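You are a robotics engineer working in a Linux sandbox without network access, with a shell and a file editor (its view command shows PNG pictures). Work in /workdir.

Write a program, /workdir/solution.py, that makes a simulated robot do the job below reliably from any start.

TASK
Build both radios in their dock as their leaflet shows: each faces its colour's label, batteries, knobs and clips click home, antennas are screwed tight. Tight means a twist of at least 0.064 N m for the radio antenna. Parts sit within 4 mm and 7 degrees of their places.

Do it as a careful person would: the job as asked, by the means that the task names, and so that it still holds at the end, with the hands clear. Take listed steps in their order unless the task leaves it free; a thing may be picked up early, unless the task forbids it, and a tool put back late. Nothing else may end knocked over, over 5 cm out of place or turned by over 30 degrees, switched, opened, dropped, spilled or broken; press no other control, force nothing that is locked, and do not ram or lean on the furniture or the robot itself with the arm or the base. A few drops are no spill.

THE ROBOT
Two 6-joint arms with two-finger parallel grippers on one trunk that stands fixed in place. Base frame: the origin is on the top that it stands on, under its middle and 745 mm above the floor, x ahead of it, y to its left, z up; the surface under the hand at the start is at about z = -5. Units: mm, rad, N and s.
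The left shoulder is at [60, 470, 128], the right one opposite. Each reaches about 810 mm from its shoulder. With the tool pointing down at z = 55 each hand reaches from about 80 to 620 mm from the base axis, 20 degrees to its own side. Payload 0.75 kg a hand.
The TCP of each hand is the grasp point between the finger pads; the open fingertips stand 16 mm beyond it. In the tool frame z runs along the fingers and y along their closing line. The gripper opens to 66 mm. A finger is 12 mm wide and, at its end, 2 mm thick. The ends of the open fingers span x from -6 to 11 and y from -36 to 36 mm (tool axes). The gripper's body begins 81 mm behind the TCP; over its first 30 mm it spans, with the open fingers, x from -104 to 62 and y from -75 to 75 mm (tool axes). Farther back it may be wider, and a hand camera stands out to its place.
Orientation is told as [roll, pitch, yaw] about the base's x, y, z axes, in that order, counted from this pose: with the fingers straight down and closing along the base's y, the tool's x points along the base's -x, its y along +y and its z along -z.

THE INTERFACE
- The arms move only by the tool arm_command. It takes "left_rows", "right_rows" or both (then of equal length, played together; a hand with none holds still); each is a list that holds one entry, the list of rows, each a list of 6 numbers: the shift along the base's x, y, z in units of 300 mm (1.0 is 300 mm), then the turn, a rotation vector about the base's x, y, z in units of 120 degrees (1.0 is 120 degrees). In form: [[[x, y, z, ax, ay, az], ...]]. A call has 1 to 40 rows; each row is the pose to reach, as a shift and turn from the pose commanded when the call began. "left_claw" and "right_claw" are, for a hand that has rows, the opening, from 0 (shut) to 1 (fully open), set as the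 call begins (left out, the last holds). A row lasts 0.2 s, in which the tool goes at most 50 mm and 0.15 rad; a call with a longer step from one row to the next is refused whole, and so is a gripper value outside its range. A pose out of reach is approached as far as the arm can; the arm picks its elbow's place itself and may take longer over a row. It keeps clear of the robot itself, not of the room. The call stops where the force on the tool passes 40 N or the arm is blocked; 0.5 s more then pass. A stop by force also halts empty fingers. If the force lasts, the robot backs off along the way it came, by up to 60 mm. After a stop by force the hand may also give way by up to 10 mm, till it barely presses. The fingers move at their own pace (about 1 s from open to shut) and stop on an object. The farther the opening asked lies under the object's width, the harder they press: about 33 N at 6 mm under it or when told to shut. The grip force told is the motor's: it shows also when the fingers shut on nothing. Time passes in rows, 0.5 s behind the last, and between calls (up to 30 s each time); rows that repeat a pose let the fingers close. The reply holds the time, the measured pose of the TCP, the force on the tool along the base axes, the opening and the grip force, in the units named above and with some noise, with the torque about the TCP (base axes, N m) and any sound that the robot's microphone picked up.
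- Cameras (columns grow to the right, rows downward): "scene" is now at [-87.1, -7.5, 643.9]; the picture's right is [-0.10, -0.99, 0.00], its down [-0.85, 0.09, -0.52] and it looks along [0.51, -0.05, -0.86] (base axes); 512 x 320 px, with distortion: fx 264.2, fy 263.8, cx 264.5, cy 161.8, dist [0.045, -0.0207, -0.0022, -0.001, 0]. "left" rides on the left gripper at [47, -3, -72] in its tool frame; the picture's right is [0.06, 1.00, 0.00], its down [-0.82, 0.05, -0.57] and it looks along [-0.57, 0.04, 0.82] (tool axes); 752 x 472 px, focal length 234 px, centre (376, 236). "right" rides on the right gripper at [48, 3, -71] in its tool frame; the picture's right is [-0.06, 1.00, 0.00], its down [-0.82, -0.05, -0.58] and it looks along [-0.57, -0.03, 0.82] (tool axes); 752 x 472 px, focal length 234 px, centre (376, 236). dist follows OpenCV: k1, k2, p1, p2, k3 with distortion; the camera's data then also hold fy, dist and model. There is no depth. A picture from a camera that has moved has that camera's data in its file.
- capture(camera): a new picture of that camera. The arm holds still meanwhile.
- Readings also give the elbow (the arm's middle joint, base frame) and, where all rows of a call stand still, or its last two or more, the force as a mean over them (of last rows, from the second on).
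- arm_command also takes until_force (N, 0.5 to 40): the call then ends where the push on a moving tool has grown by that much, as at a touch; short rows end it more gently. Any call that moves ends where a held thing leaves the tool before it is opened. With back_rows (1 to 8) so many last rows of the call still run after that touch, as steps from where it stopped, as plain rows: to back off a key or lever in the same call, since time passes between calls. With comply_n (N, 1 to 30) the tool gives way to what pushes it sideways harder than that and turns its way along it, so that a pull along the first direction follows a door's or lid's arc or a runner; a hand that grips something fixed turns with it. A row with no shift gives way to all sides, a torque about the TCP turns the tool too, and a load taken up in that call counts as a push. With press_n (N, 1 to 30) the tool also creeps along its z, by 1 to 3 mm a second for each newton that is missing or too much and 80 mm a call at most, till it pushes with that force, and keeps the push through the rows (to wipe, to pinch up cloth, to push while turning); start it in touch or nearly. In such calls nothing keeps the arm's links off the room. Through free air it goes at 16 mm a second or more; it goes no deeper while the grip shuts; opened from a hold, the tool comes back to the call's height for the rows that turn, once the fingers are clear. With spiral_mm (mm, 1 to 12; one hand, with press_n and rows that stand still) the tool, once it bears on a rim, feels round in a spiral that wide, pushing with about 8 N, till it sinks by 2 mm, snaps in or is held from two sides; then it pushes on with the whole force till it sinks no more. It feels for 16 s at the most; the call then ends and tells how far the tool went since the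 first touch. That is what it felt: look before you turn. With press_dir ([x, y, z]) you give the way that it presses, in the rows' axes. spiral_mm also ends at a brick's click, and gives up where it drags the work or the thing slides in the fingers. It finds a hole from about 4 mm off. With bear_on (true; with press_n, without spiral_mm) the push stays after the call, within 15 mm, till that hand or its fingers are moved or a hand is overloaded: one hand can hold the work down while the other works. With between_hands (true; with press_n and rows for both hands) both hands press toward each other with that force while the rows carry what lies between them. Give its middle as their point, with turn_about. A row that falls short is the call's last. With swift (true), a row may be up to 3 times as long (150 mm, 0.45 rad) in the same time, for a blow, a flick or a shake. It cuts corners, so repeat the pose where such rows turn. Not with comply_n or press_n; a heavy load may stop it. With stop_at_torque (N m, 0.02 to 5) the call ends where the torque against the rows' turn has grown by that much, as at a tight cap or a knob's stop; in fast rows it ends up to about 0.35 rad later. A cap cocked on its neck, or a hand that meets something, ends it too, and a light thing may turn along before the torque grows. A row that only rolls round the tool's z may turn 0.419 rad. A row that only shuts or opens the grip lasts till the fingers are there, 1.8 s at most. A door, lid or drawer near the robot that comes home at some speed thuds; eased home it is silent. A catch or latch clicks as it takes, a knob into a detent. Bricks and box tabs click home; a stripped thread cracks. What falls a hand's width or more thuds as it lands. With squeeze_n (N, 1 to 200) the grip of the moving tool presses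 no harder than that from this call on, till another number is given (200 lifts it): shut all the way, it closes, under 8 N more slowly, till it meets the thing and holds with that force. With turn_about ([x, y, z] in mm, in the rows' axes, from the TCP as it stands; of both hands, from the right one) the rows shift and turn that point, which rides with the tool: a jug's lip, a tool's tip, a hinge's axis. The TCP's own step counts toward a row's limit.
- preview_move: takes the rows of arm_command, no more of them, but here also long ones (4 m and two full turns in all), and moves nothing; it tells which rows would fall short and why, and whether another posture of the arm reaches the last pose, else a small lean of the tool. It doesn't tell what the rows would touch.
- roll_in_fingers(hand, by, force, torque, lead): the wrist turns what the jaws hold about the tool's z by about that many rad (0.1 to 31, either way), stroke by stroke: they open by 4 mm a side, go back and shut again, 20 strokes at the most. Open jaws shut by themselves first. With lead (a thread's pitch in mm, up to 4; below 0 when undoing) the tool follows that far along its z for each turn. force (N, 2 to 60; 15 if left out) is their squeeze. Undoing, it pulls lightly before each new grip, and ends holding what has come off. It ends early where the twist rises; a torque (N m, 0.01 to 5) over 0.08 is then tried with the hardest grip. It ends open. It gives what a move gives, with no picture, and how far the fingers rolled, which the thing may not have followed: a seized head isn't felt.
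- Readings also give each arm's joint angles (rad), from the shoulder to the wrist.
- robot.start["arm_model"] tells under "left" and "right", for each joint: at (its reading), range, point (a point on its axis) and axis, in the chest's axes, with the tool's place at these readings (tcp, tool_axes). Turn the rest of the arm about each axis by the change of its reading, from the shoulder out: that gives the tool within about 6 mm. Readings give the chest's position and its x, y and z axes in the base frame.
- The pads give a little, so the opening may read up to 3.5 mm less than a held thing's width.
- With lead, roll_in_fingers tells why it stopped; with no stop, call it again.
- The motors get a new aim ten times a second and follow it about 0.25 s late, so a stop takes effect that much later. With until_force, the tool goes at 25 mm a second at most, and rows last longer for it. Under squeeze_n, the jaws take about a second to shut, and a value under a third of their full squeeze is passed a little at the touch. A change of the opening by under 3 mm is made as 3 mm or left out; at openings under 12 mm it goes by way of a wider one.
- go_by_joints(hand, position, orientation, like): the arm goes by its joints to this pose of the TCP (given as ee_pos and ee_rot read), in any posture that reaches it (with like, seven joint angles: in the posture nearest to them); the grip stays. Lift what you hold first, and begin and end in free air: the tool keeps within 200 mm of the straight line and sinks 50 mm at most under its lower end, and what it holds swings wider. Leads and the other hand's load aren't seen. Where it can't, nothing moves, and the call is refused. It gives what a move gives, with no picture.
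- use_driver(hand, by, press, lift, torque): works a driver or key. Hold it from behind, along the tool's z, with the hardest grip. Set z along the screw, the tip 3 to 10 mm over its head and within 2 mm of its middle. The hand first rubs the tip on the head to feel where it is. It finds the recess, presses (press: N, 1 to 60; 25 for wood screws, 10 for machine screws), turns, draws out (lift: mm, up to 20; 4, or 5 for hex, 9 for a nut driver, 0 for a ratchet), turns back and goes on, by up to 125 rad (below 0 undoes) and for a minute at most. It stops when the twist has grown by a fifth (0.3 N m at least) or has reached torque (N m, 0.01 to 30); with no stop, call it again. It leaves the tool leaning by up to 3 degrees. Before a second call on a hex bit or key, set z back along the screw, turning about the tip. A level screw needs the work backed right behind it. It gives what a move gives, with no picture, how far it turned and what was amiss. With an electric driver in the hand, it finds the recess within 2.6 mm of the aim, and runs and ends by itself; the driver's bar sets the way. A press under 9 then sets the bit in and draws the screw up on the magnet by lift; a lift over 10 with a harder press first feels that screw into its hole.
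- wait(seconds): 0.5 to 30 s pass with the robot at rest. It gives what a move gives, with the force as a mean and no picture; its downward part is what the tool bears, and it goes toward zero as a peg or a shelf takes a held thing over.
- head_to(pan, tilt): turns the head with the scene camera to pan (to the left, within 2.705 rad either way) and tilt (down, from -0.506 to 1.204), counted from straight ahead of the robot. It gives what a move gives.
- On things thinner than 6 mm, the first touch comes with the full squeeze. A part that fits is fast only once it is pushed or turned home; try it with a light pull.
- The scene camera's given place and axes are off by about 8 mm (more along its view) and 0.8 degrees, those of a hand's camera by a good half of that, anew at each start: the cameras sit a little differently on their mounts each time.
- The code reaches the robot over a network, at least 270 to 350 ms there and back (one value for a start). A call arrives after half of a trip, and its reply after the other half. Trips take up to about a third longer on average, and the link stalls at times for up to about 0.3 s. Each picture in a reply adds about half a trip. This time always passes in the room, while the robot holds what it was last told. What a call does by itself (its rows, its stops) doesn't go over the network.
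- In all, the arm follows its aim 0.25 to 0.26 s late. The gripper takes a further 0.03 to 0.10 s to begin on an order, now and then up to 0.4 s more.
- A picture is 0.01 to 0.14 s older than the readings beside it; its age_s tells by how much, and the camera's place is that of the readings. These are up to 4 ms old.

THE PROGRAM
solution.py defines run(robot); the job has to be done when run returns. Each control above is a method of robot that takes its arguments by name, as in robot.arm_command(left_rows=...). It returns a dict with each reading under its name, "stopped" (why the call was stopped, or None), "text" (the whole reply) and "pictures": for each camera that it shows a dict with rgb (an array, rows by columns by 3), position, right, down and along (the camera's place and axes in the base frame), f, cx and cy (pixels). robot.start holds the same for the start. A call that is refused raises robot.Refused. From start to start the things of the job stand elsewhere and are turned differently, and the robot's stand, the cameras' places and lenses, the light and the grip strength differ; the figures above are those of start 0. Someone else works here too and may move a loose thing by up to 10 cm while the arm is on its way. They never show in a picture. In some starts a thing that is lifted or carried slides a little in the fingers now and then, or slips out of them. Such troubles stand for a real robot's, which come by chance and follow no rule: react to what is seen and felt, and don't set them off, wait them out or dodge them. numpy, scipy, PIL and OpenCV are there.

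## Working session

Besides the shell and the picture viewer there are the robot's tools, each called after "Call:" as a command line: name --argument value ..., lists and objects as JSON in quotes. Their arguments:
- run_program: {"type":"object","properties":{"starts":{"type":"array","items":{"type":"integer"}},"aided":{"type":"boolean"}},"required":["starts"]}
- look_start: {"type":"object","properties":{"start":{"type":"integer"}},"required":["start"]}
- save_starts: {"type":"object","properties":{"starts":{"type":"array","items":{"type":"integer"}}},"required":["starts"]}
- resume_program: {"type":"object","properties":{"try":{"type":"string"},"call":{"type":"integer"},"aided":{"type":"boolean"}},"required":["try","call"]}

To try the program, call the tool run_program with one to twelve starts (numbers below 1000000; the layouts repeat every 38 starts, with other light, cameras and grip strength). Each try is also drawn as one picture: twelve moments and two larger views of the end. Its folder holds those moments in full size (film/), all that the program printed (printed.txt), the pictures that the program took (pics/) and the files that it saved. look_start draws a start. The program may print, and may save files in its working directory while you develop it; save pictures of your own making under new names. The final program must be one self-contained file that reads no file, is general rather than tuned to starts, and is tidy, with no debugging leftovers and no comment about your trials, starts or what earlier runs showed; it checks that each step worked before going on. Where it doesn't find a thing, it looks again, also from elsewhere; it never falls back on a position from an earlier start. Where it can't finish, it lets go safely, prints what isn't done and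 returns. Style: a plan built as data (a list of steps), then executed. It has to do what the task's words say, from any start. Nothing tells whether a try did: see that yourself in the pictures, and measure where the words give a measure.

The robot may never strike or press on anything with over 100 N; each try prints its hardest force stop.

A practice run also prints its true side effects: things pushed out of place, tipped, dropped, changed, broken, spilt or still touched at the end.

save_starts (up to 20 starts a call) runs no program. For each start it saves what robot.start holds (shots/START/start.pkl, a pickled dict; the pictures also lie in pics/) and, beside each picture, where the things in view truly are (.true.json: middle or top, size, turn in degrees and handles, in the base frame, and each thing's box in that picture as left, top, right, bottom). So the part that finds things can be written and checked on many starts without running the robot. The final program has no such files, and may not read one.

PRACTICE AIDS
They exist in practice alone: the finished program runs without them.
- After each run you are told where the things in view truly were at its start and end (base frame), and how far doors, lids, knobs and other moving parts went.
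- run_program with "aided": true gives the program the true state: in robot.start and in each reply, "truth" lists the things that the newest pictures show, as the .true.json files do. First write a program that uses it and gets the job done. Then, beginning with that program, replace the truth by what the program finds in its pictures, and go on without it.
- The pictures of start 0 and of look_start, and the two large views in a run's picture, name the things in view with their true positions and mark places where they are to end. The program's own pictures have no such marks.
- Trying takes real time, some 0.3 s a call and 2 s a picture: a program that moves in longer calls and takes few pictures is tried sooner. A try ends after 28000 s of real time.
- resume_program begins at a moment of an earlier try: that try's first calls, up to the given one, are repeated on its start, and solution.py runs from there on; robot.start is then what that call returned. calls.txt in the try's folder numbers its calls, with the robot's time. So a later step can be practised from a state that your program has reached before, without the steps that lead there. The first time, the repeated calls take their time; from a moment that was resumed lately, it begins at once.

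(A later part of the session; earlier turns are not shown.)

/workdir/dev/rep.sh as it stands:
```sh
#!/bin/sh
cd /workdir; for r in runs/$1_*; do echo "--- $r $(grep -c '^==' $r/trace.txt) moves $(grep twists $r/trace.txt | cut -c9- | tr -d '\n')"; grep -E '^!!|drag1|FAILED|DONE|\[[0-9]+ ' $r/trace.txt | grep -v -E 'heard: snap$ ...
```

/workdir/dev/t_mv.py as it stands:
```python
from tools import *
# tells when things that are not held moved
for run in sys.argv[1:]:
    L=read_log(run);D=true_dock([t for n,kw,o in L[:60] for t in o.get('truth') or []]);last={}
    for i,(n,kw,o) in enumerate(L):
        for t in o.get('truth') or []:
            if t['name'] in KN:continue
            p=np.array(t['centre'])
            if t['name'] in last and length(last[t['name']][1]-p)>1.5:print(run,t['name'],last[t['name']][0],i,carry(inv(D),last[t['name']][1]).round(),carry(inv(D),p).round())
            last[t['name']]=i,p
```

```bash
cd /workdir && sh dev/rep.sh 030
```

```text
--- runs/030_start13 28 moves  (15.7 16.3 17.3) (18.2 11.2 13.2)
!! the red knob lies the other way round
DONE
--- runs/030_start15 28 moves  (16.7 18 24.9) (19.6 16.9 14.8)
!! the fingers did not get to the battery
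  [341 arm_command] heard: thud
!! the grey knob did not click home
!! the grey knob is not where it was
DONE
--- runs/030_start16 26 moves 
  drag1 (-20 34.6 0) (-6 13.9 0.5) (-8.1 -0.3 11)
  drag1 (-30.6 25.7 0) (-20.9 12 1.2) (1 -6.6 7.9)
  drag1 (-30.6 25.7 0) (-21.2 14.4 0.4) (0.9 -7.2 6.6)
  drag1 (-10 17.3 0) (0.7 0.6 0.9) (-6.7 0.6 15)
  drag1 (-10 17.3 0) (-0.5 1 0.4) (-7 3 10.8)
  drag1 (-10 17.3 0) (-0.5 0.2 0.3) (-9.5 4.6 10)
  drag1 (-10 17.3 0) (-0.6 1.3 0.4) (-6.5 0.1 11.6)
  drag1 (-10 17.3 0) (0.3 0.4 0.2) (-9 3.4 12)
  drag1 (-10 17.3 0) (1.7 1.3 0.3) (-9.3 3.9 13.8)
  drag1 (-10 17.3 0) (0.1 0 0) (-7 0.7 10.7)
  drag1 (-10 17.3 0) (0.2 0.3 0.7) (-11.2 4.3 16.7)
  drag1 (-10 17.3 0) (0.4 -0.5 1.2) (-8.2 0.2 15.5)
  drag1 (-10 17.3 0) (0.9 0.2 0.9) (-7.4 1.9 11.9)
  drag1 (-3.5 19.7 0) (3.6 5.3 -0.1) (-8.9 5.4 12.9)
  drag1 (-10 17.3 0) (1.1 1 0.5) (-11.6 5.7 14.2)
  drag1 (-10 17.3 0) (-0.2 0.5 0.9) (-9.8 5.4 17.4)
  drag1 (-10 17.3 0) (0.4 -0.1 0.2) (-8.8 3.2 11.3)
  drag1 (-10 17.3 0) (0.6 0.3 0.9) (-11.5 7.4 12.8)
  drag1 (-10 17.3 0) (-0.2 0.7 0.4) (-8.3 1.6 13.3)
  drag1 (-10 17.3 0) (0.6 0.3 0.5) (-6.9 2.3 11.3)
  drag1 (-10 17.3 0) (0 -0.6 0.3) (-9.4 3.3 13.4)
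  drag1 (-10 17.3 0) (-0.4 0.4 1) (-11.1 6 14.8)
  drag1 (-10 17.3 0) (0 0.5 0.8) (-6.9 1.7 15.5)
  drag1 (-10 17.3 0) (-0.4 0.4 0.1) (-7.5 3.3 13)
FAILED 2 the battery could not be turned the right way
--- runs/030_start20 25 moves  (15.6 14.4 19.6) (15.7 15.4 24)
  [169 arm_command] stopped in row 5 (left hand): the held thing left the tool; the commanded pose is now the 
  [184 arm_command] stopped in row 39 (right hand): the held thing left the tool; the commanded pose is now th
DONE
--- runs/030_start26 31 moves 
  [428 arm_command] stops so far: 1, the hardest at 43 N | stopped in row 5 (left hand): the force on the tool
  drag1 (37.6 13.7 0) (4.7 1 1.2) (2.6 -5.5 1.5)
  [429 arm_command] stops so far: 1, the hardest at 43 N
  [430 arm_command] stops so far: 1, the hardest at 43 N
  [431 arm_command] stops so far: 1, the hardest at 43 N
  [432 arm_command] stops so far: 1, the hardest at 43 N
  [434 arm_command] stops so far: 1, the hardest at 43 N
  [435 arm_command] stops so far: 1, the hardest at 43 N
  [437 arm_command] stops so far: 1, the hardest at 43 N
  [439 arm_command] stops so far: 1, the hardest at 43 N
  [441 arm_command] stops so far: 1, the hardest at 43 N
  [442 arm_command] stops so far: 1, the hardest at 43 N
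  [443 arm_command] stops so far: 1, the hardest at 43 N
  [444 arm_command] stops so far: 2, the hardest at 44 N | stopped in row 4 (left hand): the force on the tool
  drag1 (40 0 0) (4.2 1 1.6) (0.2 -1 0.1)
  [445 arm_command] stops so far: 2, the hardest at 44 N
  [446 arm_command] stops so far: 2, the hardest at 44 N
  [447 arm_command] stops so far: 2, the hardest at 44 N
  [448 arm_command] stops so far: 2, the hardest at 44 N
  [450 arm_command] stops so far: 2, the hardest at 44 N
  [452 arm_command] stops so far: 2, the hardest at 44 N
  [454 arm_command] stops so far: 2, the hardest at 44 N
  [456 arm_command] stops so far: 2, the hardest at 44 N
  [457 arm_command] stops so far: 2, the hardest at 44 N
  [458 arm_command] stops so far: 2, the hardest at 44 N
  [459 arm_command] stops so far: 3, the hardest at 44 N | stopped in row 5 (left hand): the force on the tool
  drag1 (40 0 0) (6.3 1.8 0.8) (2.6 -4.3 -2.1)
  [460 arm_command] stops so far: 3, the hardest at 44 N
  [461 arm_command] stops so far: 3, the hardest at 44 N
  [462 arm_command] stops so far: 3, the hardest at 44 N
  [463 arm_command] stops so far: 3, the hardest at 44 N
  [465 arm_command] stops so far: 3, the hardest at 44 N
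  [467 arm_command] stops so far: 3, the hardest at 44 N
  [469 arm_command] stops so far: 3, the hardest at 44 N
  [471 arm_command] stops so far: 3, the hardest at 44 N
  [472 arm_command] stops so far: 3, the hardest at 44 N
  [473 arm_command] stops so far: 3, the hardest at 44 N
  [474 arm_command] stops so far: 4, the hardest at 44 N | stopped in row 4 (left hand): the force on the tool
  drag1 (40 0 0) (3.7 1.4 1.2) (0.9 -0.6 -0.2)
  [475 arm_command] stops so far: 4, the hardest at 44 N
  [476 arm_command] stops so far: 4, the hardest at 44 N
  [477 arm_command] stops so far: 4, the hardest at 44 N
  [478 arm_command] stops so far: 4, the hardest at 44 N
  [480 arm_command] stops so far: 4, the hardest at 44 N
  [482 arm_command] stops so far: 4, the hardest at 44 N
  [483 arm_command] stops so far: 4, the hardest at 44 N
  [485 arm_command] stops so far: 4, the hardest at 44 N
  [486 arm_command] stops so far: 4, the hardest at 44 N
  [488 arm_command] stops so far: 4, the hardest at 44 N
  [489 arm_command] stops so far: 4, the hardest at 44 N
  [490 arm_command] stops so far: 4, the hardest at 44 N
  [491 arm_command] stops so far: 4, the hardest at 44 N
  [492 arm_command] stops so far: 4, the hardest at 44 N
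  [493 arm_command] stops so far: 4, the hardest at 44 N
  [494 arm_command] stops so far: 4, the hardest at 44 N
  [495 arm_command] stops so far: 4, the hardest at 44 N
  [496 arm_command] stops so far: 5, the hardest at 44 N | stopped in row 3 (left hand): the force on the tool
  [497 arm_command] stops so far: 5, the hardest at 44 N
  drag1 (61.1 -22.2 0) (60.7 -24.5 -1.7) (-1.6 4.4 0.5)
  [498 arm_command] stops so far: 5, the hardest at 44 N
  [499 arm_command] stops so far: 5, the hardest at 44 N
  [500 arm_command] stops so far: 5, the hardest at 44 N
  [501 arm_command] stops so far: 5, the hardest at 44 N
  [503 arm_command] stops so far: 5, the hardest at 44 N
  [505 arm_command] stops so far: 5, the hardest at 44 N
  [507 arm_command] stops so far: 5, the hardest at 44 N
  [509 arm_command] stops so far: 5, the hardest at 44 N
  [510 arm_command] stops so far: 5, the hardest at 44 N
  [511 arm_command] stops so far: 5, the hardest at 44 N
  [512 arm_command] stops so far: 5, the hardest at 44 N
  [513 arm_command] stops so far: 5, the hardest at 44 N
  drag1 (61.1 -22.2 0) (57.5 -25.4 -5.3) (-0.6 4.8 -0.8)
  [514 arm_command] stops so far: 5, the hardest at 44 N
  [515 arm_command] stops so far: 5, the hardest at 44 N
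  [516 arm_command] stops so far: 5, the hardest at 44 N
  [517 arm_command] stops so far: 5, the hardest at 44 N
  [519 arm_command] stops so far: 5, the hardest at 44 N
  [521 arm_command] stops so far: 5, the hardest at 44 N
  [522 arm_command] stops so far: 5, the hardest at 44 N
  [524 arm_command] stops so far: 5, the hardest at 44 N
  [526 arm_command] stops so far: 5, the hardest at 44 N
  [527 arm_command] stops so far: 5, the hardest at 44 N
  [528 arm_command] stops so far: 5, the hardest at 44 N
  [529 arm_command] stops so far: 5, the hardest at 44 N
  [530 arm_command] stops so far: 5, the hardest at 44 N
  [531 arm_command] stops so far: 5, the hardest at 44 N
  drag1 (61.1 -22.2 0) (58.4 -25.8 -6.1) (-1.6 4.3 -0.9)
  [532 arm_command] stops so far: 5, the hardest at 44 N
  [533 arm_command] stops so far: 5, the hardest at 44 N
  [534 arm_command] stops so far: 5, the hardest at 44 N
  [535 arm_command] stops so far: 5, the hardest at 44 N
  [537 arm_command] stops so far: 5, the hardest at 44 N
  [539 arm_command] stops so far: 5, the hardest at 44 N
  [541 arm_command] stops so far: 5, the hardest at 44 N
  [543 arm_command] stops so far: 5, the hardest at 44 N
  [544 arm_command] stops so far: 5, the hardest at 44 N
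  [545 arm_command] stops so far: 5, the hardest at 44 N
  [546 arm_command] stops so far: 5, the hardest at 44 N
  drag1 (61.1 -22.2 0) (55.7 -23.4 -6.1) (-1.2 4.1 0.8)
  [547 arm_command] stops so far: 5, the hardest at 44 N
  [548 arm_command] stops so far: 5, the hardest at 44 N
  [549 arm_command] stops so far: 5, the hardest at 44 N
  [550 arm_command] stops so far: 5, the hardest at 44 N
  [552 arm_command] stops so far: 5, the hardest at 44 N
  [554 arm_command] stops so far: 5, the hardest at 44 N
  [556 arm_command] stops so far: 5, the hardest at 44 N
  [558 arm_command] stops so far: 5, the hardest at 44 N
  [559 arm_command] stops so far: 5, the hardest at 44 N
  [560 arm_command] stops so far: 5, the hardest at 44 N
  [561 arm_command] stops so far: 5, the hardest at 44 N
  [562 arm_command] stops so far: 5, the hardest at 44 N
  [563 arm_command] stops so far: 5, the hardest at 44 N
  [564 arm_command] stops so far: 5, the hardest at 44 N
  [565 arm_command] stops so far: 5, the hardest at 44 N
  [566 arm_command] stops so far: 6, the hardest at 44 N | stopped in row 2 (left hand): the force on the tool
  [567 arm_command] stops so far: 6, the hardest at 44 N
  [568 arm_command] stops so far: 6, the hardest at 44 N
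  [569 arm_command] stops so far: 6, the hardest at 44 N
  [570 arm_command] stops so far: 6, the hardest at 44 N
  [572 arm_command] stops so far: 6, the hardest at 44 N
  [573 arm_command] stops so far: 6, the hardest at 44 N
  [574 arm_command] stops so far: 6, the hardest at 44 N
  [575 arm_command] stops so far: 6, the hardest at 44 N
  [576 arm_command] stops so far: 6, the hardest at 44 N
  [577 arm_command] stops so far: 6, the hardest at 44 N
  [578 arm_command] stops so far: 7, the hardest at 44 N | stopped in row 3 (left hand): the force on the tool
  [579 arm_command] stops so far: 7, the hardest at 44 N
  [580 arm_command] stops so far: 7, the hardest at 44 N
  [581 arm_command] stops so far: 7, the hardest at 44 N
  [582 arm_command] stops so far: 7, the hardest at 44 N
!! the clip is not where it was
  [584 arm_command] stops so far: 7, the hardest at 44 N
  [585 arm_command] stops so far: 7, the hardest at 44 N
  [587 arm_command] stops so far: 7, the hardest at 44 N
  [588 arm_command] stops so far: 7, the hardest at 44 N
  [589 arm_command] stops so far: 7, the hardest at 44 N
  [590 arm_command] stops so far: 7, the hardest at 44 N
  [591 arm_command] stops so far: 7, the hardest at 44 N
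  [592 arm_command] stops so far: 7, the hardest at 44 N
  [594 arm_command] stops so far: 7, the hardest at 44 N
  [595 arm_command] stops so far: 7, the hardest at 44 N
  [596 arm_command] stops so far: 7, the hardest at 44 N
  [597 arm_command] stops so far: 7, the hardest at 44 N
  [598 arm_command] stops so far: 7, the hardest at 44 N
  [599 arm_command] stops so far: 7, the hardest at 44 N
!! no free way for the left arm
  [600 arm_command] stops so far: 7, the hardest at 44 N
  [602 arm_command] stops so far: 7, the hardest at 44 N
  [603 arm_command] stops so far: 7, the hardest at 44 N
  [604 arm_command] stops so far: 7, the hardest at 44 N
  [605 arm_command] stops so far: 7, the hardest at 44 N
  [606 arm_command] stops so far: 7, the hardest at 44 N
  [607 arm_command] stops so far: 7, the hardest at 44 N
  [608 arm_command] stops so far: 7, the hardest at 44 N
  [609 arm_command] stops so far: 7, the hardest at 44 N
  [610 arm_command] stops so far: 7, the hardest at 44 N
  [611 arm_command] stops so far: 7, the hardest at 44 N
  [612 arm_command] stops so far: 7, the hardest at 44 N
  [613 arm_command] stops so far: 7, the hardest at 44 N
  [614 arm_command] stops so far: 7, the hardest at 44 N
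  [616 arm_command] stops so far: 7, the hardest at 44 N
  [617 arm_command] stops so far: 7, the hardest at 44 N
  [618 arm_command] stops so far: 7, the hardest at 44 N
  [619 arm_command] stops so far: 7, the hardest at 44 N
  [620 arm_command] stops so far: 7, the hardest at 44 N
  [621 arm_command] stops so far: 7, the hardest at 44 N
  [622 arm_command] stops so far: 7, the hardest at 44 N
  [623 arm_command] stops so far: 7, the hardest at 44 N
  [624 arm_command] stops so far: 7, the hardest at 44 N
!! no free way for the left arm
FAILED 8 no free way for the left arm
  [625 arm_command] stops so far: 7, the hardest at 44 N
--- runs/030_start29 23 moves 
  drag1 (37.6 -13.7 0) (34.9 -7.4 0.1) (2.8 9.8 6.5)
!! the fingers did not get to the clip
!! the fingers did not get to the clip
!! the fingers did not get to the clip
!! the fingers did not get to the clip
!! the fingers did not get to the clip
FAILED 9 the fingers did not get to the clip
--- runs/030_start34 31 moves  (9.4 0.3 0.4) (14.7 15.4 18.1) (13.8 17.1 13.6)
  [134 arm_command] heard: thud | stopped in row 20 (left hand): the held thing left the tool; the commanded p
  drag1 (-65 0 0) (-70.6 2.9 -8.7) (1.2 -4.4 -2.9)
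  drag1 (-65 0 0) (-68.9 -3 -9.1) (1.1 -6.3 -2)
!! the fingers did not get to the red knob
!! the fingers did not get to the red knob
DONE
--- runs/030_start36 5 moves 
  [79 arm_command] stopped in row 5 (right hand): the held thing left the tool; the commanded pose is now the 
!! the blue body does not sit in the dock
  [135 arm_command] stops so far: 1, the hardest at 43 N | stopped in row 3 (right hand): the force on the too
  [136 arm_command] stops so far: 1, the hardest at 43 N
  [137 arm_command] stops so far: 1, the hardest at 43 N
  [138 arm_command] stops so far: 1, the hardest at 43 N
  [139 arm_command] stops so far: 1, the hardest at 43 N
!! the blue body is not where it was
  [141 arm_command] stops so far: 1, the hardest at 43 N
  [143 arm_command] stops so far: 1, the hardest at 43 N
  [145 arm_command] stops so far: 1, the hardest at 43 N
  [147 arm_command] stops so far: 1, the hardest at 43 N
  [149 arm_command] stops so far: 1, the hardest at 43 N
  [151 arm_command] stops so far: 1, the hardest at 43 N
  [152 arm_command] stops so far: 1, the hardest at 43 N
  [154 arm_command] stops so far: 1, the hardest at 43 N
  [156 arm_command] stops so far: 1, the hardest at 43 N
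  [158 arm_command] stops so far: 1, the hardest at 43 N
  [160 arm_command] stops so far: 1, the hardest at 43 N
  [162 arm_command] stops so far: 1, the hardest at 43 N
  [164 arm_command] stops so far: 1, the hardest at 43 N
  [166 arm_command] stops so far: 1, the hardest at 43 N
  [167 arm_command] stops so far: 1, the hardest at 43 N
  [169 arm_command] stops so far: 1, the hardest at 43 N
  [170 arm_command] stops so far: 1, the hardest at 43 N
  [172 arm_command] stops so far: 1, the hardest at 43 N
  [174 arm_command] stops so far: 1, the hardest at 43 N
  [176 arm_command] stops so far: 1, the hardest at 43 N
  [178 arm_command] stops so far: 1, the hardest at 43 N
  [180 arm_command] stops so far: 1, the hardest at 43 N
  [182 arm_command] stops so far: 1, the hardest at 43 N
  [184 arm_command] stops so far: 1, the hardest at 43 N
  [186 arm_command] stops so far: 1, the hardest at 43 N
  [187 arm_command] stops so far: 1, the hardest at 43 N
  [189 arm_command] stops so far: 1, the hardest at 43 N
  [190 arm_command] stops so far: 1, the hardest at 43 N
  [192 arm_command] stops so far: 1, the hardest at 43 N
  [194 arm_command] stops so far: 1, the hardest at 43 N
  [196 arm_command] stops so far: 1, the hardest at 43 N
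  [198 arm_command] stops so far: 1, the hardest at 43 N
  [200 arm_command] stops so far: 1, the hardest at 43 N
  [202 arm_command] stops so far: 1, the hardest at 43 N
  [204 arm_command] stops so far: 1, the hardest at 43 N
  [206 arm_command] stops so far: 1, the hardest at 43 N
  [208 arm_command] stops so far: 1, the hardest at 43 N
  [209 arm_command] stops so far: 1, the hardest at 43 N
  [211 arm_command] stops so far: 1, the hardest at 43 N
  [213 arm_command] stops so far: 1, the hardest at 43 N
  [215 arm_command] stops so far: 1, the hardest at 43 N
  [217 arm_command] stops so far: 1, the hardest at 43 N
  [219 arm_command] stops so far: 1, the hardest at 43 N
  [220 arm_command] stops so far: 1, the hardest at 43 N
  [222 arm_command] stops so far: 1, the hardest at 43 N
  [224 arm_command] stops so far: 1, the hardest at 43 N
  [226 arm_command] stops so far: 1, the hardest at 43 N
  [228 arm_command] stops so far: 1, the hardest at 43 N
  [230 arm_command] stops so far: 1, the hardest at 43 N
  [231 arm_command] stops so far: 1, the hardest at 43 N
  [233 arm_command] stops so far: 1, the hardest at 43 N
  [235 arm_command] stops so far: 1, the hardest at 43 N
  [237 arm_command] stops so far: 1, the hardest at 43 N
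  [239 arm_command] stops so far: 1, the hardest at 43 N
  [241 arm_command] stops so far: 1, the hardest at 43 N
  [243 arm_command] stops so far: 1, the hardest at 43 N
  [245 arm_command] stops so far: 1, the hardest at 43 N
  [247 arm_command] stops so far: 1, the hardest at 43 N
  [249 arm_command] stops so far: 1, the hardest at 43 N
  [251 arm_command] stops so far: 1, the hardest at 43 N
  [253 arm_command] stops so far: 1, the hardest at 43 N
  [255 arm_command] stops so far: 1, the hardest at 43 N
  [256 arm_command] stops so far: 1, the hardest at 43 N
  [258 arm_command] stops so far: 1, the hardest at 43 N
  [260 arm_command] stops so far: 1, the hardest at 43 N
  [262 arm_command] stops so far: 1, the hardest at 43 N
  [263 arm_command] stops so far: 1, the hardest at 43 N
  [265 arm_command] stops so far: 1, the hardest at 43 N
  [267 arm_command] stops so far: 1, the hardest at 43 N
  [269 arm_command] stops so far: 1, the hardest at 43 N
  [271 arm_command] stops so far: 1, the hardest at 43 N
  [272 arm_command] stops so far: 1, the hardest at 43 N
  [274 arm_command] stops so far: 1, the hardest at 43 N
  [276 arm_command] stops so far: 1, the hardest at 43 N
  [277 arm_command] stops so far: 1, the hardest at 43 N
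  [279 arm_command] stops so far: 1, the hardest at 43 N
  [281 arm_command] stops so far: 1, the hardest at 43 N
!! no blue body was found
FAILED 1 no blue body was found
  [283 arm_command] stops so far: 1, the hardest at 43 N
```

```bash
cd /workdir && wc -l src/*.py dev/x_aid.py dev/x1.py && cat dev/mk.sh dev/rep.sh dev/x_aid.py dev/x1.py && cat src/j_job.py
```

```text
   203 src/a_geometry.py
   118 src/b_shapes.py
   214 src/c_vision.py
   227 src/d_arm.py
   133 src/e_room.py
   229 src/f_finding.py
   298 src/g_bench.py
   120 src/h_planning.py
   216 src/i_skills.py
   104 src/j_job.py
    79 dev/x_aid.py
    16 dev/x1.py
  1957 total
#!/bin/sh
# usage: mk.sh [extra files]; builds dev/lib.py (library) and solution.py (library + extras)
cd /workdir; cat src/*.py > dev/lib.py; cat src/*.py "$@" > solution.py
#!/bin/sh
cd /workdir; for r in runs/$1_*; do echo "--- $r $(grep -c '^==' $r/trace.txt) moves $(grep twists $r/trace.txt | cut -c9- | tr -d '\n')"; grep -E '^!!|drag1|FAILED|DONE|\[[0-9]+ ' $r/trace.txt | grep -v -E 'heard: snap$|torque grew|^!!.*stopped in' | cut -c1-110; done; python dev/t_mv.py $(cd runs; ls -d $1_*)


import pickle
np.set_printoptions(precision=1,suppress=True,linewidth=200)
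class Rec:
    """Wraps the robot, logs calls."""
    def __init__(s,r): s._r=r;s.start=r.start;s.Refused=r.Refused;s.log=[('start',{},r.start)];s.f=open('log.pkls','wb');pickle.dump(s.log[0],s.f)
    def __getattr__(s,n):
        def f(**kw):
            o=getattr(s._r,n)(**kw);pickle.dump((n,kw,o),s.f);s.f.flush();s.log.append((n,kw,{k:v for k,v in o.items() if k!='pictures'}))
            x=[l for l in o.get('text','').split('\n') if l and not l.startswith(('left','right','chest','head','time_s'))]
            if x and n!='capture':trace('  [%d %s]'%(len(s.log)-1,n),' | '.join(x)[:300])
            return o
        return f
def true_dock(T):
    A=sorted([t['centre'] for t in T if 'antenna' in t['name']],key=lambda c:-c[1]);A=np.array(A,float)
    R=rot(swing(X,unit((A[-1]-A[0])*(1,1,0))));return pose((A[0]+A[-1])/2-R@(0,70,42.5),R)
HALF={'body':59,'battery':39,'clip':34,'grey':11,'red':8.5,'antenna':42.5,'leaflet':132.5}
def true_pose(t,dock):
    h=[v for k,v in HALF.items() if k in t['name']]
    return inv(dock)@pose(t['centre'],rot(Z*t['yaw']*DEG)@rot(X*t['tilt']*DEG))@pose(-Z*(h[0] if h else 0))
KN={'yellow radio body':YELLOW_BODY,'blue radio body':BLUE_BODY,'battery pack':BATTERIES,'belt clip':CLIPS,'grey channel knob':GREY_KNOBS,'red volume knob':RED_KNOBS,'radio antenna':ANTENNAS}
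def use_truth(b):
    T=[]
    for n,kw,o in b.robot.log:
        for t in o.get('truth') or []:
            if not any(t['name']==u['name'] and length(np.subtract(t['centre'],u['centre']))<14 for u in T):T.append(t)
    b.D=true_dock(T)
    b.scenery[-2:]=[Thing(LEAFLET,true_pose(t,b.D)) for t in T if 'leaf' in t['name']]
    b.parts=[Part(KN[t['name']],true_pose(t,b.D)) for t in T if t['name'] in KN]
    for p in b.parts:p.views=[v for v in b.views if v.shows(p.middle[None])[0] and length(v.eye-p.middle)<400]
def tell(b,part):
    T=[t for t in b.robot.log[-1][2].get('truth') or [] if KN.get(t['name']) is part.kind]
    if T:
        t=min(T,key=lambda t:length(true_pose(t,b.D)[:3,3]-part.pose[:3,3]))
        trace('   truth',part.kind.name,true_pose(t,b.D)[:3,3],'tilt',t['tilt'],'rv',rotvec(true_pose(t,b.D)[:3,:3])/DEG,'| est',part.pose[:3,3],rotvec(part.pose[:3,:3])/DEG if not part.kind.round else part.pose[:3,2]/DEG)
import sys,types
_m=types.ModuleType('lib');_m.__dict__.update({k:v for k,v in globals().items() if not k.startswith('__')});sys.modules['lib']=_m
for _v in list(_m.__dict__.values()):
    if isinstance(_v,type) and _v.__module__ in('<run_path>','__main__'):_v.__module__='lib'
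def _named(robot):
    d={k:v for k,v in _m.__dict__.items() if isinstance(v,(Shape,Thing,Kind))};d.update({'STAND%d'%i:t for i,t in enumerate(STANDS)});d['robot']=robot;return d
def save(b,name):
    ids={id(v):k for k,v in _named(b.robot).items()}
    class P(pickle.Pickler):
        def persistent_id(s,o):return ids.get(id(o))
    with open(name,'wb') as f:P(f).dump((b,b.robot.start));pickle.dump(DICE.bit_generator.state,f)
    trace('saved',name,'at call',len(b.robot.log)-1)
def restore(robot,name):
    class U(pickle.Unpickler):
        def persistent_load(s,k):return _named(robot)[k]
    f=open(name,'rb');b,robot.start=U(f).load();DICE.bit_generator.state=pickle.load(f) if f.peek(1) else DICE.bit_generator.state;return b
def nearest_truth(b,o,kind,at):
    T=[t for t in o.get('truth') or [] if KN.get(t['name']) is kind]
    return min(T,key=lambda t:length(true_pose(t,b.D)[:3,3]-at)) if T and hasattr(b,'D') else None
def debug_view(b,v,part,share,step=None):
    n=len(b.robot.log)-1;t=nearest_truth(b,b.robot.log[-1][2],part.kind,part.pose[:3,3]);o=['  #%d'%n,part.kind.name,'%.2f'%share]
    if step is not None:o+=['moved',step*[1,1,1,57,57,57]]
    if t:
        P=true_pose(t,b.D);m=part.kind.shape.middle*Z;o+=['true',carry(P,m)-part.pose[:3,:3]@m,'err',carry(part.pose,m)-carry(P,m),'tilt %d/%.0f'%(t['tilt'],np.arccos(part.pose[2,2]*.999999)/DEG)]
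    trace(*o)
    z=2
    if getattr(debug_view,'n',0)!=n:debug_view.im=cv2.resize(v.rgb[:400,126:626,::-1],None,fx=z,fy=z,interpolation=cv2.INTER_CUBIC)
    debug_view.n=n;im=debug_view.im
    for p in (v.project(v.outline(part,b.things())[0])+.5-(126,0))*z-.5:cv2.circle(im,(int(p[0]*8),int(p[1]*8)),5,(0,255,0),-1,cv2.LINE_AA,3)
    cv2.imwrite('v%04d.jpg'%n,im)
def debug_truth(b,arm,step):
    t=nearest_truth(b,b.robot.capture(camera=arm.name),step.kind,b.seat(step)[:3,3])
    if t:trace('     true',true_pose(t,b.D)[:3,3],t['yaw'],t['tilt'])
def debug_guess(b,p,ok):
    if not hasattr(b,'D'):
        T=[t for n,kw,o in b.robot.log for t in o.get('truth') or []]
        if T:b.D=true_dock(T)
    o=['  found' if ok else '     rejected',p.kind.name,p.middle,'%.2f/%.2f'%p.score,'tilt %.0f'%(np.arccos(p.pose[2,2]*.99999)/DEG)]+(['hole %.2f'%hole_on_top(p)] if p.kind in KNOBS else [])
    T=[t for n,kw,r in b.robot.log[-60:] for t in r.get('truth') or [] if KN.get(t['name']) is p.kind]
    if T:o+=['err %.1f'%min(length(carry(inv(b.D),t['centre'])-p.middle) for t in T)]
    if ok or p.score[0]>.6:trace(*o)
def _gs(v):return {k:x for k,x in v.__dict__.items() if k not in('tone','white')}|{'blurred':{}}
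View.__getstate__=_gs
def steps(b,k0):
    import time
    for k,step in list(enumerate(PLAN))[k0:]:
        trace('cpu',time.process_time());save(b,'state%d.pkl'%k);
        try:carry_out(b,step)
        except Setback as r:print('FAILED',k,r);trace('FAILED',k,str(r));break
    else:trace('DONE')
    for a in b.arms:b.withdraw(a)
def run(robot):
    robot=Rec(robot)
    try:
        if RESUME:steps(restore(robot,'/workdir/runs/%s/state%d.pkl'%RESUME),RESUME[1])
        else:b=Bench(robot,[s.kind for s in PLAN]);b.find_bearings();b.survey();steps(b,0)
    finally:
        import resource,time;trace('peak MB',resource.getrusage(0).ru_maxrss//1024,'cpu',time.process_time())
RESUME=None


# ---------------------------------------------------------------- the job

PATIENCE = 5  # setbacks in one step
# seat: in the radio's frame, or in the dock's for a body; mouth: how far above it the part begins to be guided
Step = namedtuple("Step", "kind side seat mouth back fasten")
PLAN = [Step(YELLOW_BODY, -1, (-50, 0, 20), 22, 0, set_down),
        Step(BLUE_BODY, 1, (50, 0, 20), 22, 0, set_down),
        *[Step(BATTERIES, side, (0, 10, 26), 59, 1, click_home) for side in SIDES],
        *[Step(GREY_KNOBS, side, (0, -9, 110), 8, 0, click_home) for side in SIDES],
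        *[Step(RED_KNOBS, side, (19.3, -9, 110), 8, 0, click_home) for side in SIDES],
        *[Step(CLIPS, side, (0, 13, 49), 7, .5, click_home) for side in SIDES],
        *[Step(ANTENNAS, side, (-19.3, -9, 110), 9, 0, screw_tight) for side in SIDES]]


def check_clicks(bench, arm, part, step):
    """Presses on the radio's parts, the newest first, while one has not clicked or has popped out again."""
    wanted = step.fasten is click_home
    bench.parts.remove(part)
    try:
        for other in PLAN[PLAN.index(step)::-1]:
            if other.side == step.side and other.fasten is click_home and arm.clicks < wanted:
                press_on_top(bench, arm, other)
    finally:
        bench.parts.append(part)
    if arm.clicks < wanted:
        raise Setback("the %s did not click home" % step.kind.name)


def check_seated(bench, arm, part, step):
    """Looks whether the part sits in its place, and counts it as built in."""
    view, host = bench.look(arm), bench.radios.get(step.side)
    if host:
        bench.refit(host, [view], host.pose, PLAY_IN_DOCK)
    part.pose = bench.seat(step)
    share = bench.refit(part, [view], part.pose, doubt(1, 1) if host else PLAY_IN_DOCK)
    debug_view(bench, view, part, share)  # DEBUG
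    off = change(bench.seat(step), part.pose)
    if host:
        host.shape = host.shape.joined(part.shape, step.seat)
        bench.parts.remove(part)
    elif share > .5 and length(off[:3]) < 4 and length(off[3:]) < 6 * DEG:
        bench.radios[step.side] = part
    else:
        raise Setback("the %s does not sit in the dock" % part.kind.name)
    bench.needed.remove(step.kind)


def advance(bench, step):
    """Moves the step's part once: into its place, or to where it can be taken better. Returns whether it is built in."""
    part = bench.get(step.kind, step.side)
    move = next_move(bench, part, bench.seat(step)) or next_drag(bench, part)
    if move is None:
        raise Setback("there is no way to take the " + step.kind.name)
    trace("==", step.kind.name, step.side, move.arm.name, float(move.cost), "last" if move.last else move.end[:3, 3], move.end[:3, 2], "lean", [round(np.arccos(-.99999 * (f @ move.grip.pose)[2, 2]) / DEG) for f in (move.start, move.end)], move.grip[1:])  # DEBUG
    try:
        if not move.grip.width:
            return drag(bench, part, move)
        take(bench, part, move)
        if move.last:
            step.fasten(bench, move, step, insert(bench, part, move, step))
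            check_clicks(bench, move.arm, part, step)
            check_seated(bench, move.arm, part, step)
        else:
            park(bench, part, move)
    except Setback as setback:
        trace("!", str(setback))  # DEBUG
        free_hand(bench, part, move)
        raise
    return move.last


def carry_out(bench, step):
    """Does one step, with new attempts after setbacks."""
    troubles = []
    for _ in range(24):
        try:
            if advance(bench, step):
                return
        except Setback as setback:
            troubles.append(str(setback))
            trace("!!", troubles[-1])  # DEBUG
            if len(troubles) == PATIENCE:
                break
    raise Setback(troubles[-1] if troubles else "the %s could not be turned the right way" % step.kind.name)


def run(robot):
    bench, to_do = Bench(robot, [step.kind for step in PLAN]), list(PLAN)
    try:
        bench.find_bearings()
        bench.survey()
        while to_do:
            carry_out(bench, to_do[0])
            to_do.pop(0)
        print("Both radios are built.")
    except Setback as setback:
        names = ["%s (%s radio)" % (step.kind.name, "yellow" if step.side < 0 else "blue") for step in to_do]
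        print("Stopped: %s. Not done: %s." % (setback, ", ".join(names)))
    for arm in bench.arms:
        if arm.model:
            with suppress(Setback):
                bench.withdraw(arm)
```

```bash
cd /workdir && cat src/i_skills.py
```

```text
# ---------------------------------------------------------------- handling parts

THREAD, TIGHT = 6 * np.pi, .09  # the turn of an antenna till it seats, and the twist to reach, in N m
PLAY_IN_DOCK = doubt((1, 1, .1), (.8, .6, 1.2))


def approach(bench, arm, part, grasp, gap):
    """Looks at a loose part from close by and brings the tool to that pose in its frame."""
    bench.reach(arm, backed(part.pose @ grasp, STAND_OFF), gap)
    bench.confirm(part, bench.look(arm))
    tool = part.pose @ grasp
    near = arm.eased(backed(tool, 20))
    arm.slide(near)
    arm.trim(near, PINCH, 1.2, 3)
    arm.slide(tool, 7)
    arm.trim(tool, PINCH, 1.2)
    if length(carry(arm.tool, PINCH) - carry(tool, PINCH)) > 5:
        bench.barred.append(tool)
        raise Setback("the fingers did not get to the " + part.kind.name)


def check_hold(arm, move):
    if not -4.5 < arm.gap - move.grip.width < 2:
        raise Setback("the part is not in the fingers")


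def take(bench, part, move):
    arm, grip, part.pose = move.arm, move.grip, move.start
    approach(bench, arm, part, grip.pose, grip.opening)
    arm.grip(0, squeeze_n=200)
    off = change(pose(PINCH), inv(arm.tool) @ part.pose @ grip.pose @ pose(PINCH)) * (1, 0, 1, .5, 1, 0)
    bench.views = []
    arm.load, arm.grasp = part, grip.pose @ pose(PINCH) @ inv(moved(pose(PINCH), off))
    trace("  gripped", arm.gap, off * [1, 1, 1, 57, 57, 57])  # DEBUG
    check_hold(arm, move)
    arm.slide(lifted(arm.tool, 15), 8)
    arm.slide(arm.eased(lifted(arm.tool, LIFT - 15)))
    check_hold(arm, move)


def see_load(bench, arm, host=None):
    """Measures how the load sits in the fingers and where its host stands. Returns what turns a true pose into a read one."""
    view, part = bench.look(arm), arm.load
    tool = view.pose @ inv(arm.model.mount())
    down, spread, fits = unit(-tool[2, :3] * (1, 0, 1)), doubt((.6, .3, .6), (1, 4, 1)), []
    spread[:3, :3] += 9 * np.outer(down, down)
    for turned, slid in itertools.product((0, -6, 6, -14, 14), (0, 3, 6, 9, 12, 16, -4)):
        part.pose = tool @ pose(PINCH + down * slid, rot(Y * turned * DEG)) @ pose(-PINCH) @ inv(arm.grasp)
        share = bench.refit(part, [view], tool @ pose(PINCH), spread, 8)
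        off = change(tool @ pose(PINCH), part.pose @ arm.grasp @ pose(PINCH))
        fits.append((share - .006 * length(off[:3]) - (length(off[3:]) / (25 * DEG)) ** 2, share, part.pose))
        if share > .92 or (len(fits) > 6 and max(fit[1] for fit in fits) > .8):
            break
    _, share, part.pose = max(fits, key=lambda fit: fit[0])
    debug_view(bench, view, part, share, change(pose(PINCH), inv(tool) @ part.pose @ arm.grasp @ pose(PINCH)))  # DEBUG
    arm.grasp = inv(part.pose) @ tool
    if host:
        share = bench.refit(host, [view], host.pose, PLAY_IN_DOCK)
        debug_view(bench, view, host, share)  # DEBUG
    return arm.tool @ inv(tool)


def hover(bench, arm, frame, height):
    bench.reach(arm, lifted(frame, height) @ pose(Y * 8 * (arm.load.kind in (BATTERIES, CLIPS))) @ arm.grasp)


def let_go(arm, gap, push=0):
    """Opens the fingers, while the hand bears down with no more than the push, and draws them off."""
    arm.follow([arm.joints] * 2, push=push)
    if arm.load:
        arm.load.pose, arm.load.views = arm.tool @ inv(arm.grasp), []
    arm.load, tool = None, arm.tool
    arm.grip(gap)
    near, far = arm.eased(backed(tool, 20)), arm.eased(backed(tool, STAND_OFF))
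    arm.follow(arm.paced([*arm.line(near), *arm.line(far, near)], 12))


def park(bench, part, move):
    """Puts the part down where it can be taken in a better way."""
    arm = move.arm
    hover(bench, arm, move.end, 35)
    tool = see_load(bench, arm) @ move.end @ arm.grasp
    arm.slide(lifted(tool, 10), 8)
    arm.trim(lifted(tool, 10), PINCH, 1.2, 3)
    for push in (2, 4, 6):
        if arm.tool[2, 3] > tool[2, 3] + 1.2:
            arm.slide(tool, 4, push=push)
    trace("  parked", change(tool, arm.tool) * [1, 1, 1, 57, 57, 57], arm.force)  # DEBUG
    let_go(arm, move.grip.opening)
    part.pose = move.end


def drag(bench, part, move):
    """Draws the part along the ground under the fingertips."""
    arm, shift = move.arm, move.end[:3, 3] - move.start[:3, 3]
    approach(bench, arm, part, move.grip.pose, 0)
    start = part.pose @ move.grip.pose
    arm.slide(start, push=6)
    trace("  drag0", change(start, arm.tool)[:3], arm.force)  # DEBUG
    arm.slide(pose(shift) @ start, 5, push=6)
    trace("  drag1", shift, change(start, arm.tool)[:3], arm.force)  # DEBUG
    part.pose = pose(change(start, arm.tool)[:3] * (1, 1, 0)) @ part.pose
    part.views, part.doubtful, bench.views = [], True, []
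    let_go(arm, 0)


def free_hand(bench, part, move):
    """After a setback: puts a part that is still held back where it was, and draws the fingers off."""
    arm = move.arm
    if arm.load:
        with suppress(Setback):
            check_hold(arm, move)
            arm.slide(arm.eased(lifted(arm.tool, 30)), 8)
            park(bench, part, move._replace(end=move.start))
            part.doubtful = True
    if arm.load:
        part.pose = arm.tool @ inv(arm.grasp)
        bench.forget(part)
        if arm.gap > 3:
            way = lifted(arm.tool, -np.arange(0, 400, 2)[:, None])
            room = hand_room(way, hand_balls(arm.gap, part.shape, arm.grasp), bench.things())
            arm.slide(way[np.argmax(room < 1)], push=0)
    if arm.load or hand_room(arm.tool[None], hand_balls(arm.gap), bench.things())[0] < 10:
        let_go(arm, max(move.grip.opening, arm.gap + 6))


def insert(bench, part, move, step):
    """Lowers the part through the mouth of its seat. Returns the tool's pose for the part at home."""
    arm, host = move.arm, bench.radios.get(step.side)
    arm.clicks, turn = 0, inv(bench.seat(step)) @ move.end
    hover(bench, arm, move.end, step.mouth + 25)
    home = see_load(bench, arm, host) @ bench.seat(step) @ turn @ arm.grasp
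    for attempt in range(14):
        aside = pose(rot(Z * 2.4 * attempt) @ X * .2 * max(attempt - 2, 0) + Y * step.back)
        arm.slide(aside @ lifted(home, step.mouth + 6), 8)
        if attempt % 3 == 0:
            home = see_load(bench, arm, host) @ bench.seat(step) @ turn @ arm.grasp
        arm.trim(aside @ lifted(home, step.mouth + 5), PINCH if part.kind is CLIPS else inv(arm.grasp)[:3, 3], .9, 3)
        for depth in (7, 9):
            arm.slide(aside @ lifted(home, step.mouth - depth), 4, push=0)
            trace("  entered", carry(arm.tool, PINCH) - carry(home, PINCH), arm.force)  # DEBUG
            check_hold(arm, move)
            if arm.tool[2, 3] < home[2, 3] + step.mouth - 3 or arm.clicks > 0:
                arm.slide(pose(-Y * step.back) @ home, 7, push=3)
                trace("  lowered", change(home, arm.tool) * [1, 1, 1, 57, 57, 57], arm.force)  # DEBUG
                return pose(-Y * step.back) @ home
    raise Setback("the %s does not go into its place" % part.kind.name)


def set_down(bench, move, step, home):
    arm = move.arm
    for force in (6, 12):
        if arm.tool[2, 3] > home[2, 3] + 2.5:
            arm.slide(home, 4, push=force)
    let_go(arm, move.grip.opening)


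def clicks(arm, tool, bias, count=1):
    """Presses down at this pose, harder and harder and against any drift, till so many clicks are heard."""
    aside = bias
    for force in (12, 20, 28, 30, 32, 34):
        if arm.clicks < count:
            arm.follow([arm.model.joints(pose(aside) @ tool)] * 4, push=force)
            aside = np.clip(aside + (carry(tool, PINCH) - carry(arm.tool, PINCH)) * (1, 1, 0), -7, 7)
            trace("  pressed", force, arm.clicks, change(tool, arm.tool) * [1, 1, 1, 57, 57, 57], arm.force)  # DEBUG
    return arm.clicks >= count


def press_on_top(bench, arm, step):
    """Presses a part that is in its seat with the shut fingertips."""
    view, host = bench.look(arm), bench.radios[step.side]
    bench.refit(host, [view], host.pose, PLAY_IN_DOCK)
    top = carry(arm.model.camera(arm.joints) @ inv(view.pose) @ bench.seat(step), step.kind.shape.high * Z + 3 * step.back * Y)
    tools = arm.eased(pose(top, DOWN) @ SPINS @ pose((-PAD_X, 0, -TIP_Z)))
    tool = tools[access_costs(bench, arm, lifted(tools, 4), 0, 0, arm.load).argmin()]
    bench.reach(arm, lifted(tool, 35), 0)
    arm.trim(lifted(tool, 18), PINCH)
    arm.slide(tool, 4, push=3)
    clicks(arm, tool, -3 * step.back * Y, arm.clicks + 1)
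    let_go(arm, 0)
    arm.grip(OPEN)


def click_home(bench, move, step, home):
    clicks(move.arm, home, -2 * step.back * Y)
    let_go(move.arm, move.grip.opening, 5)


def screw_tight(bench, move, step, home):
    """Turns the antenna in, stroke by stroke; the light grip slips before the thread can come to harm."""
    arm, neck, rolled = move.arm, bench.seat(step) @ pose(Z * 49), 0
    arm.follow([arm.joints] * 2, push=0)
    arm.load.pose, arm.load = bench.seat(step), None
    span = 2.75 if arm.joints[4] < 1.75 else 2.05
    while rolled < 2 * THREAD:
        arm.grip(28)
        arm.roll(-span - arm.joints[5], .35)
        upright = pose(neck[:3, 3], rot(swing(arm.tool[:3, 2], -neck[:3, 2])) @ arm.tool[:3, :3])
        view = bench.look(arm)
        arm.trim(arm.model.camera(arm.joints) @ inv(view.pose) @ upright, Z * 12, 1.1)
        arm.grip(0, squeeze_n=24)
        check_hold(arm, move)
        stopped = arm.roll(2 * span - .4, .25, stop_at_torque=TIGHT)
        rolled += max(arm.joints[5] + span, 2)
        trace("  stroke", rolled, "twist %.3f" % arm.twist, arm.force, arm.tool[:3, 3] - neck[:3, 3], arm.gap)  # DEBUG
        if stopped or arm.twist > TIGHT:
            twists = []
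            for angle in (.3, .1, .1):
                arm.roll(angle, .06)
                twists.append(arm.twist)
            trace("  twists", np.array(twists) * 100)  # DEBUG
            if np.median(twists) > TIGHT and rolled > .85 * THREAD:
                return let_go(arm, 40, 4)
    raise Setback("the antenna does not come tight")
```

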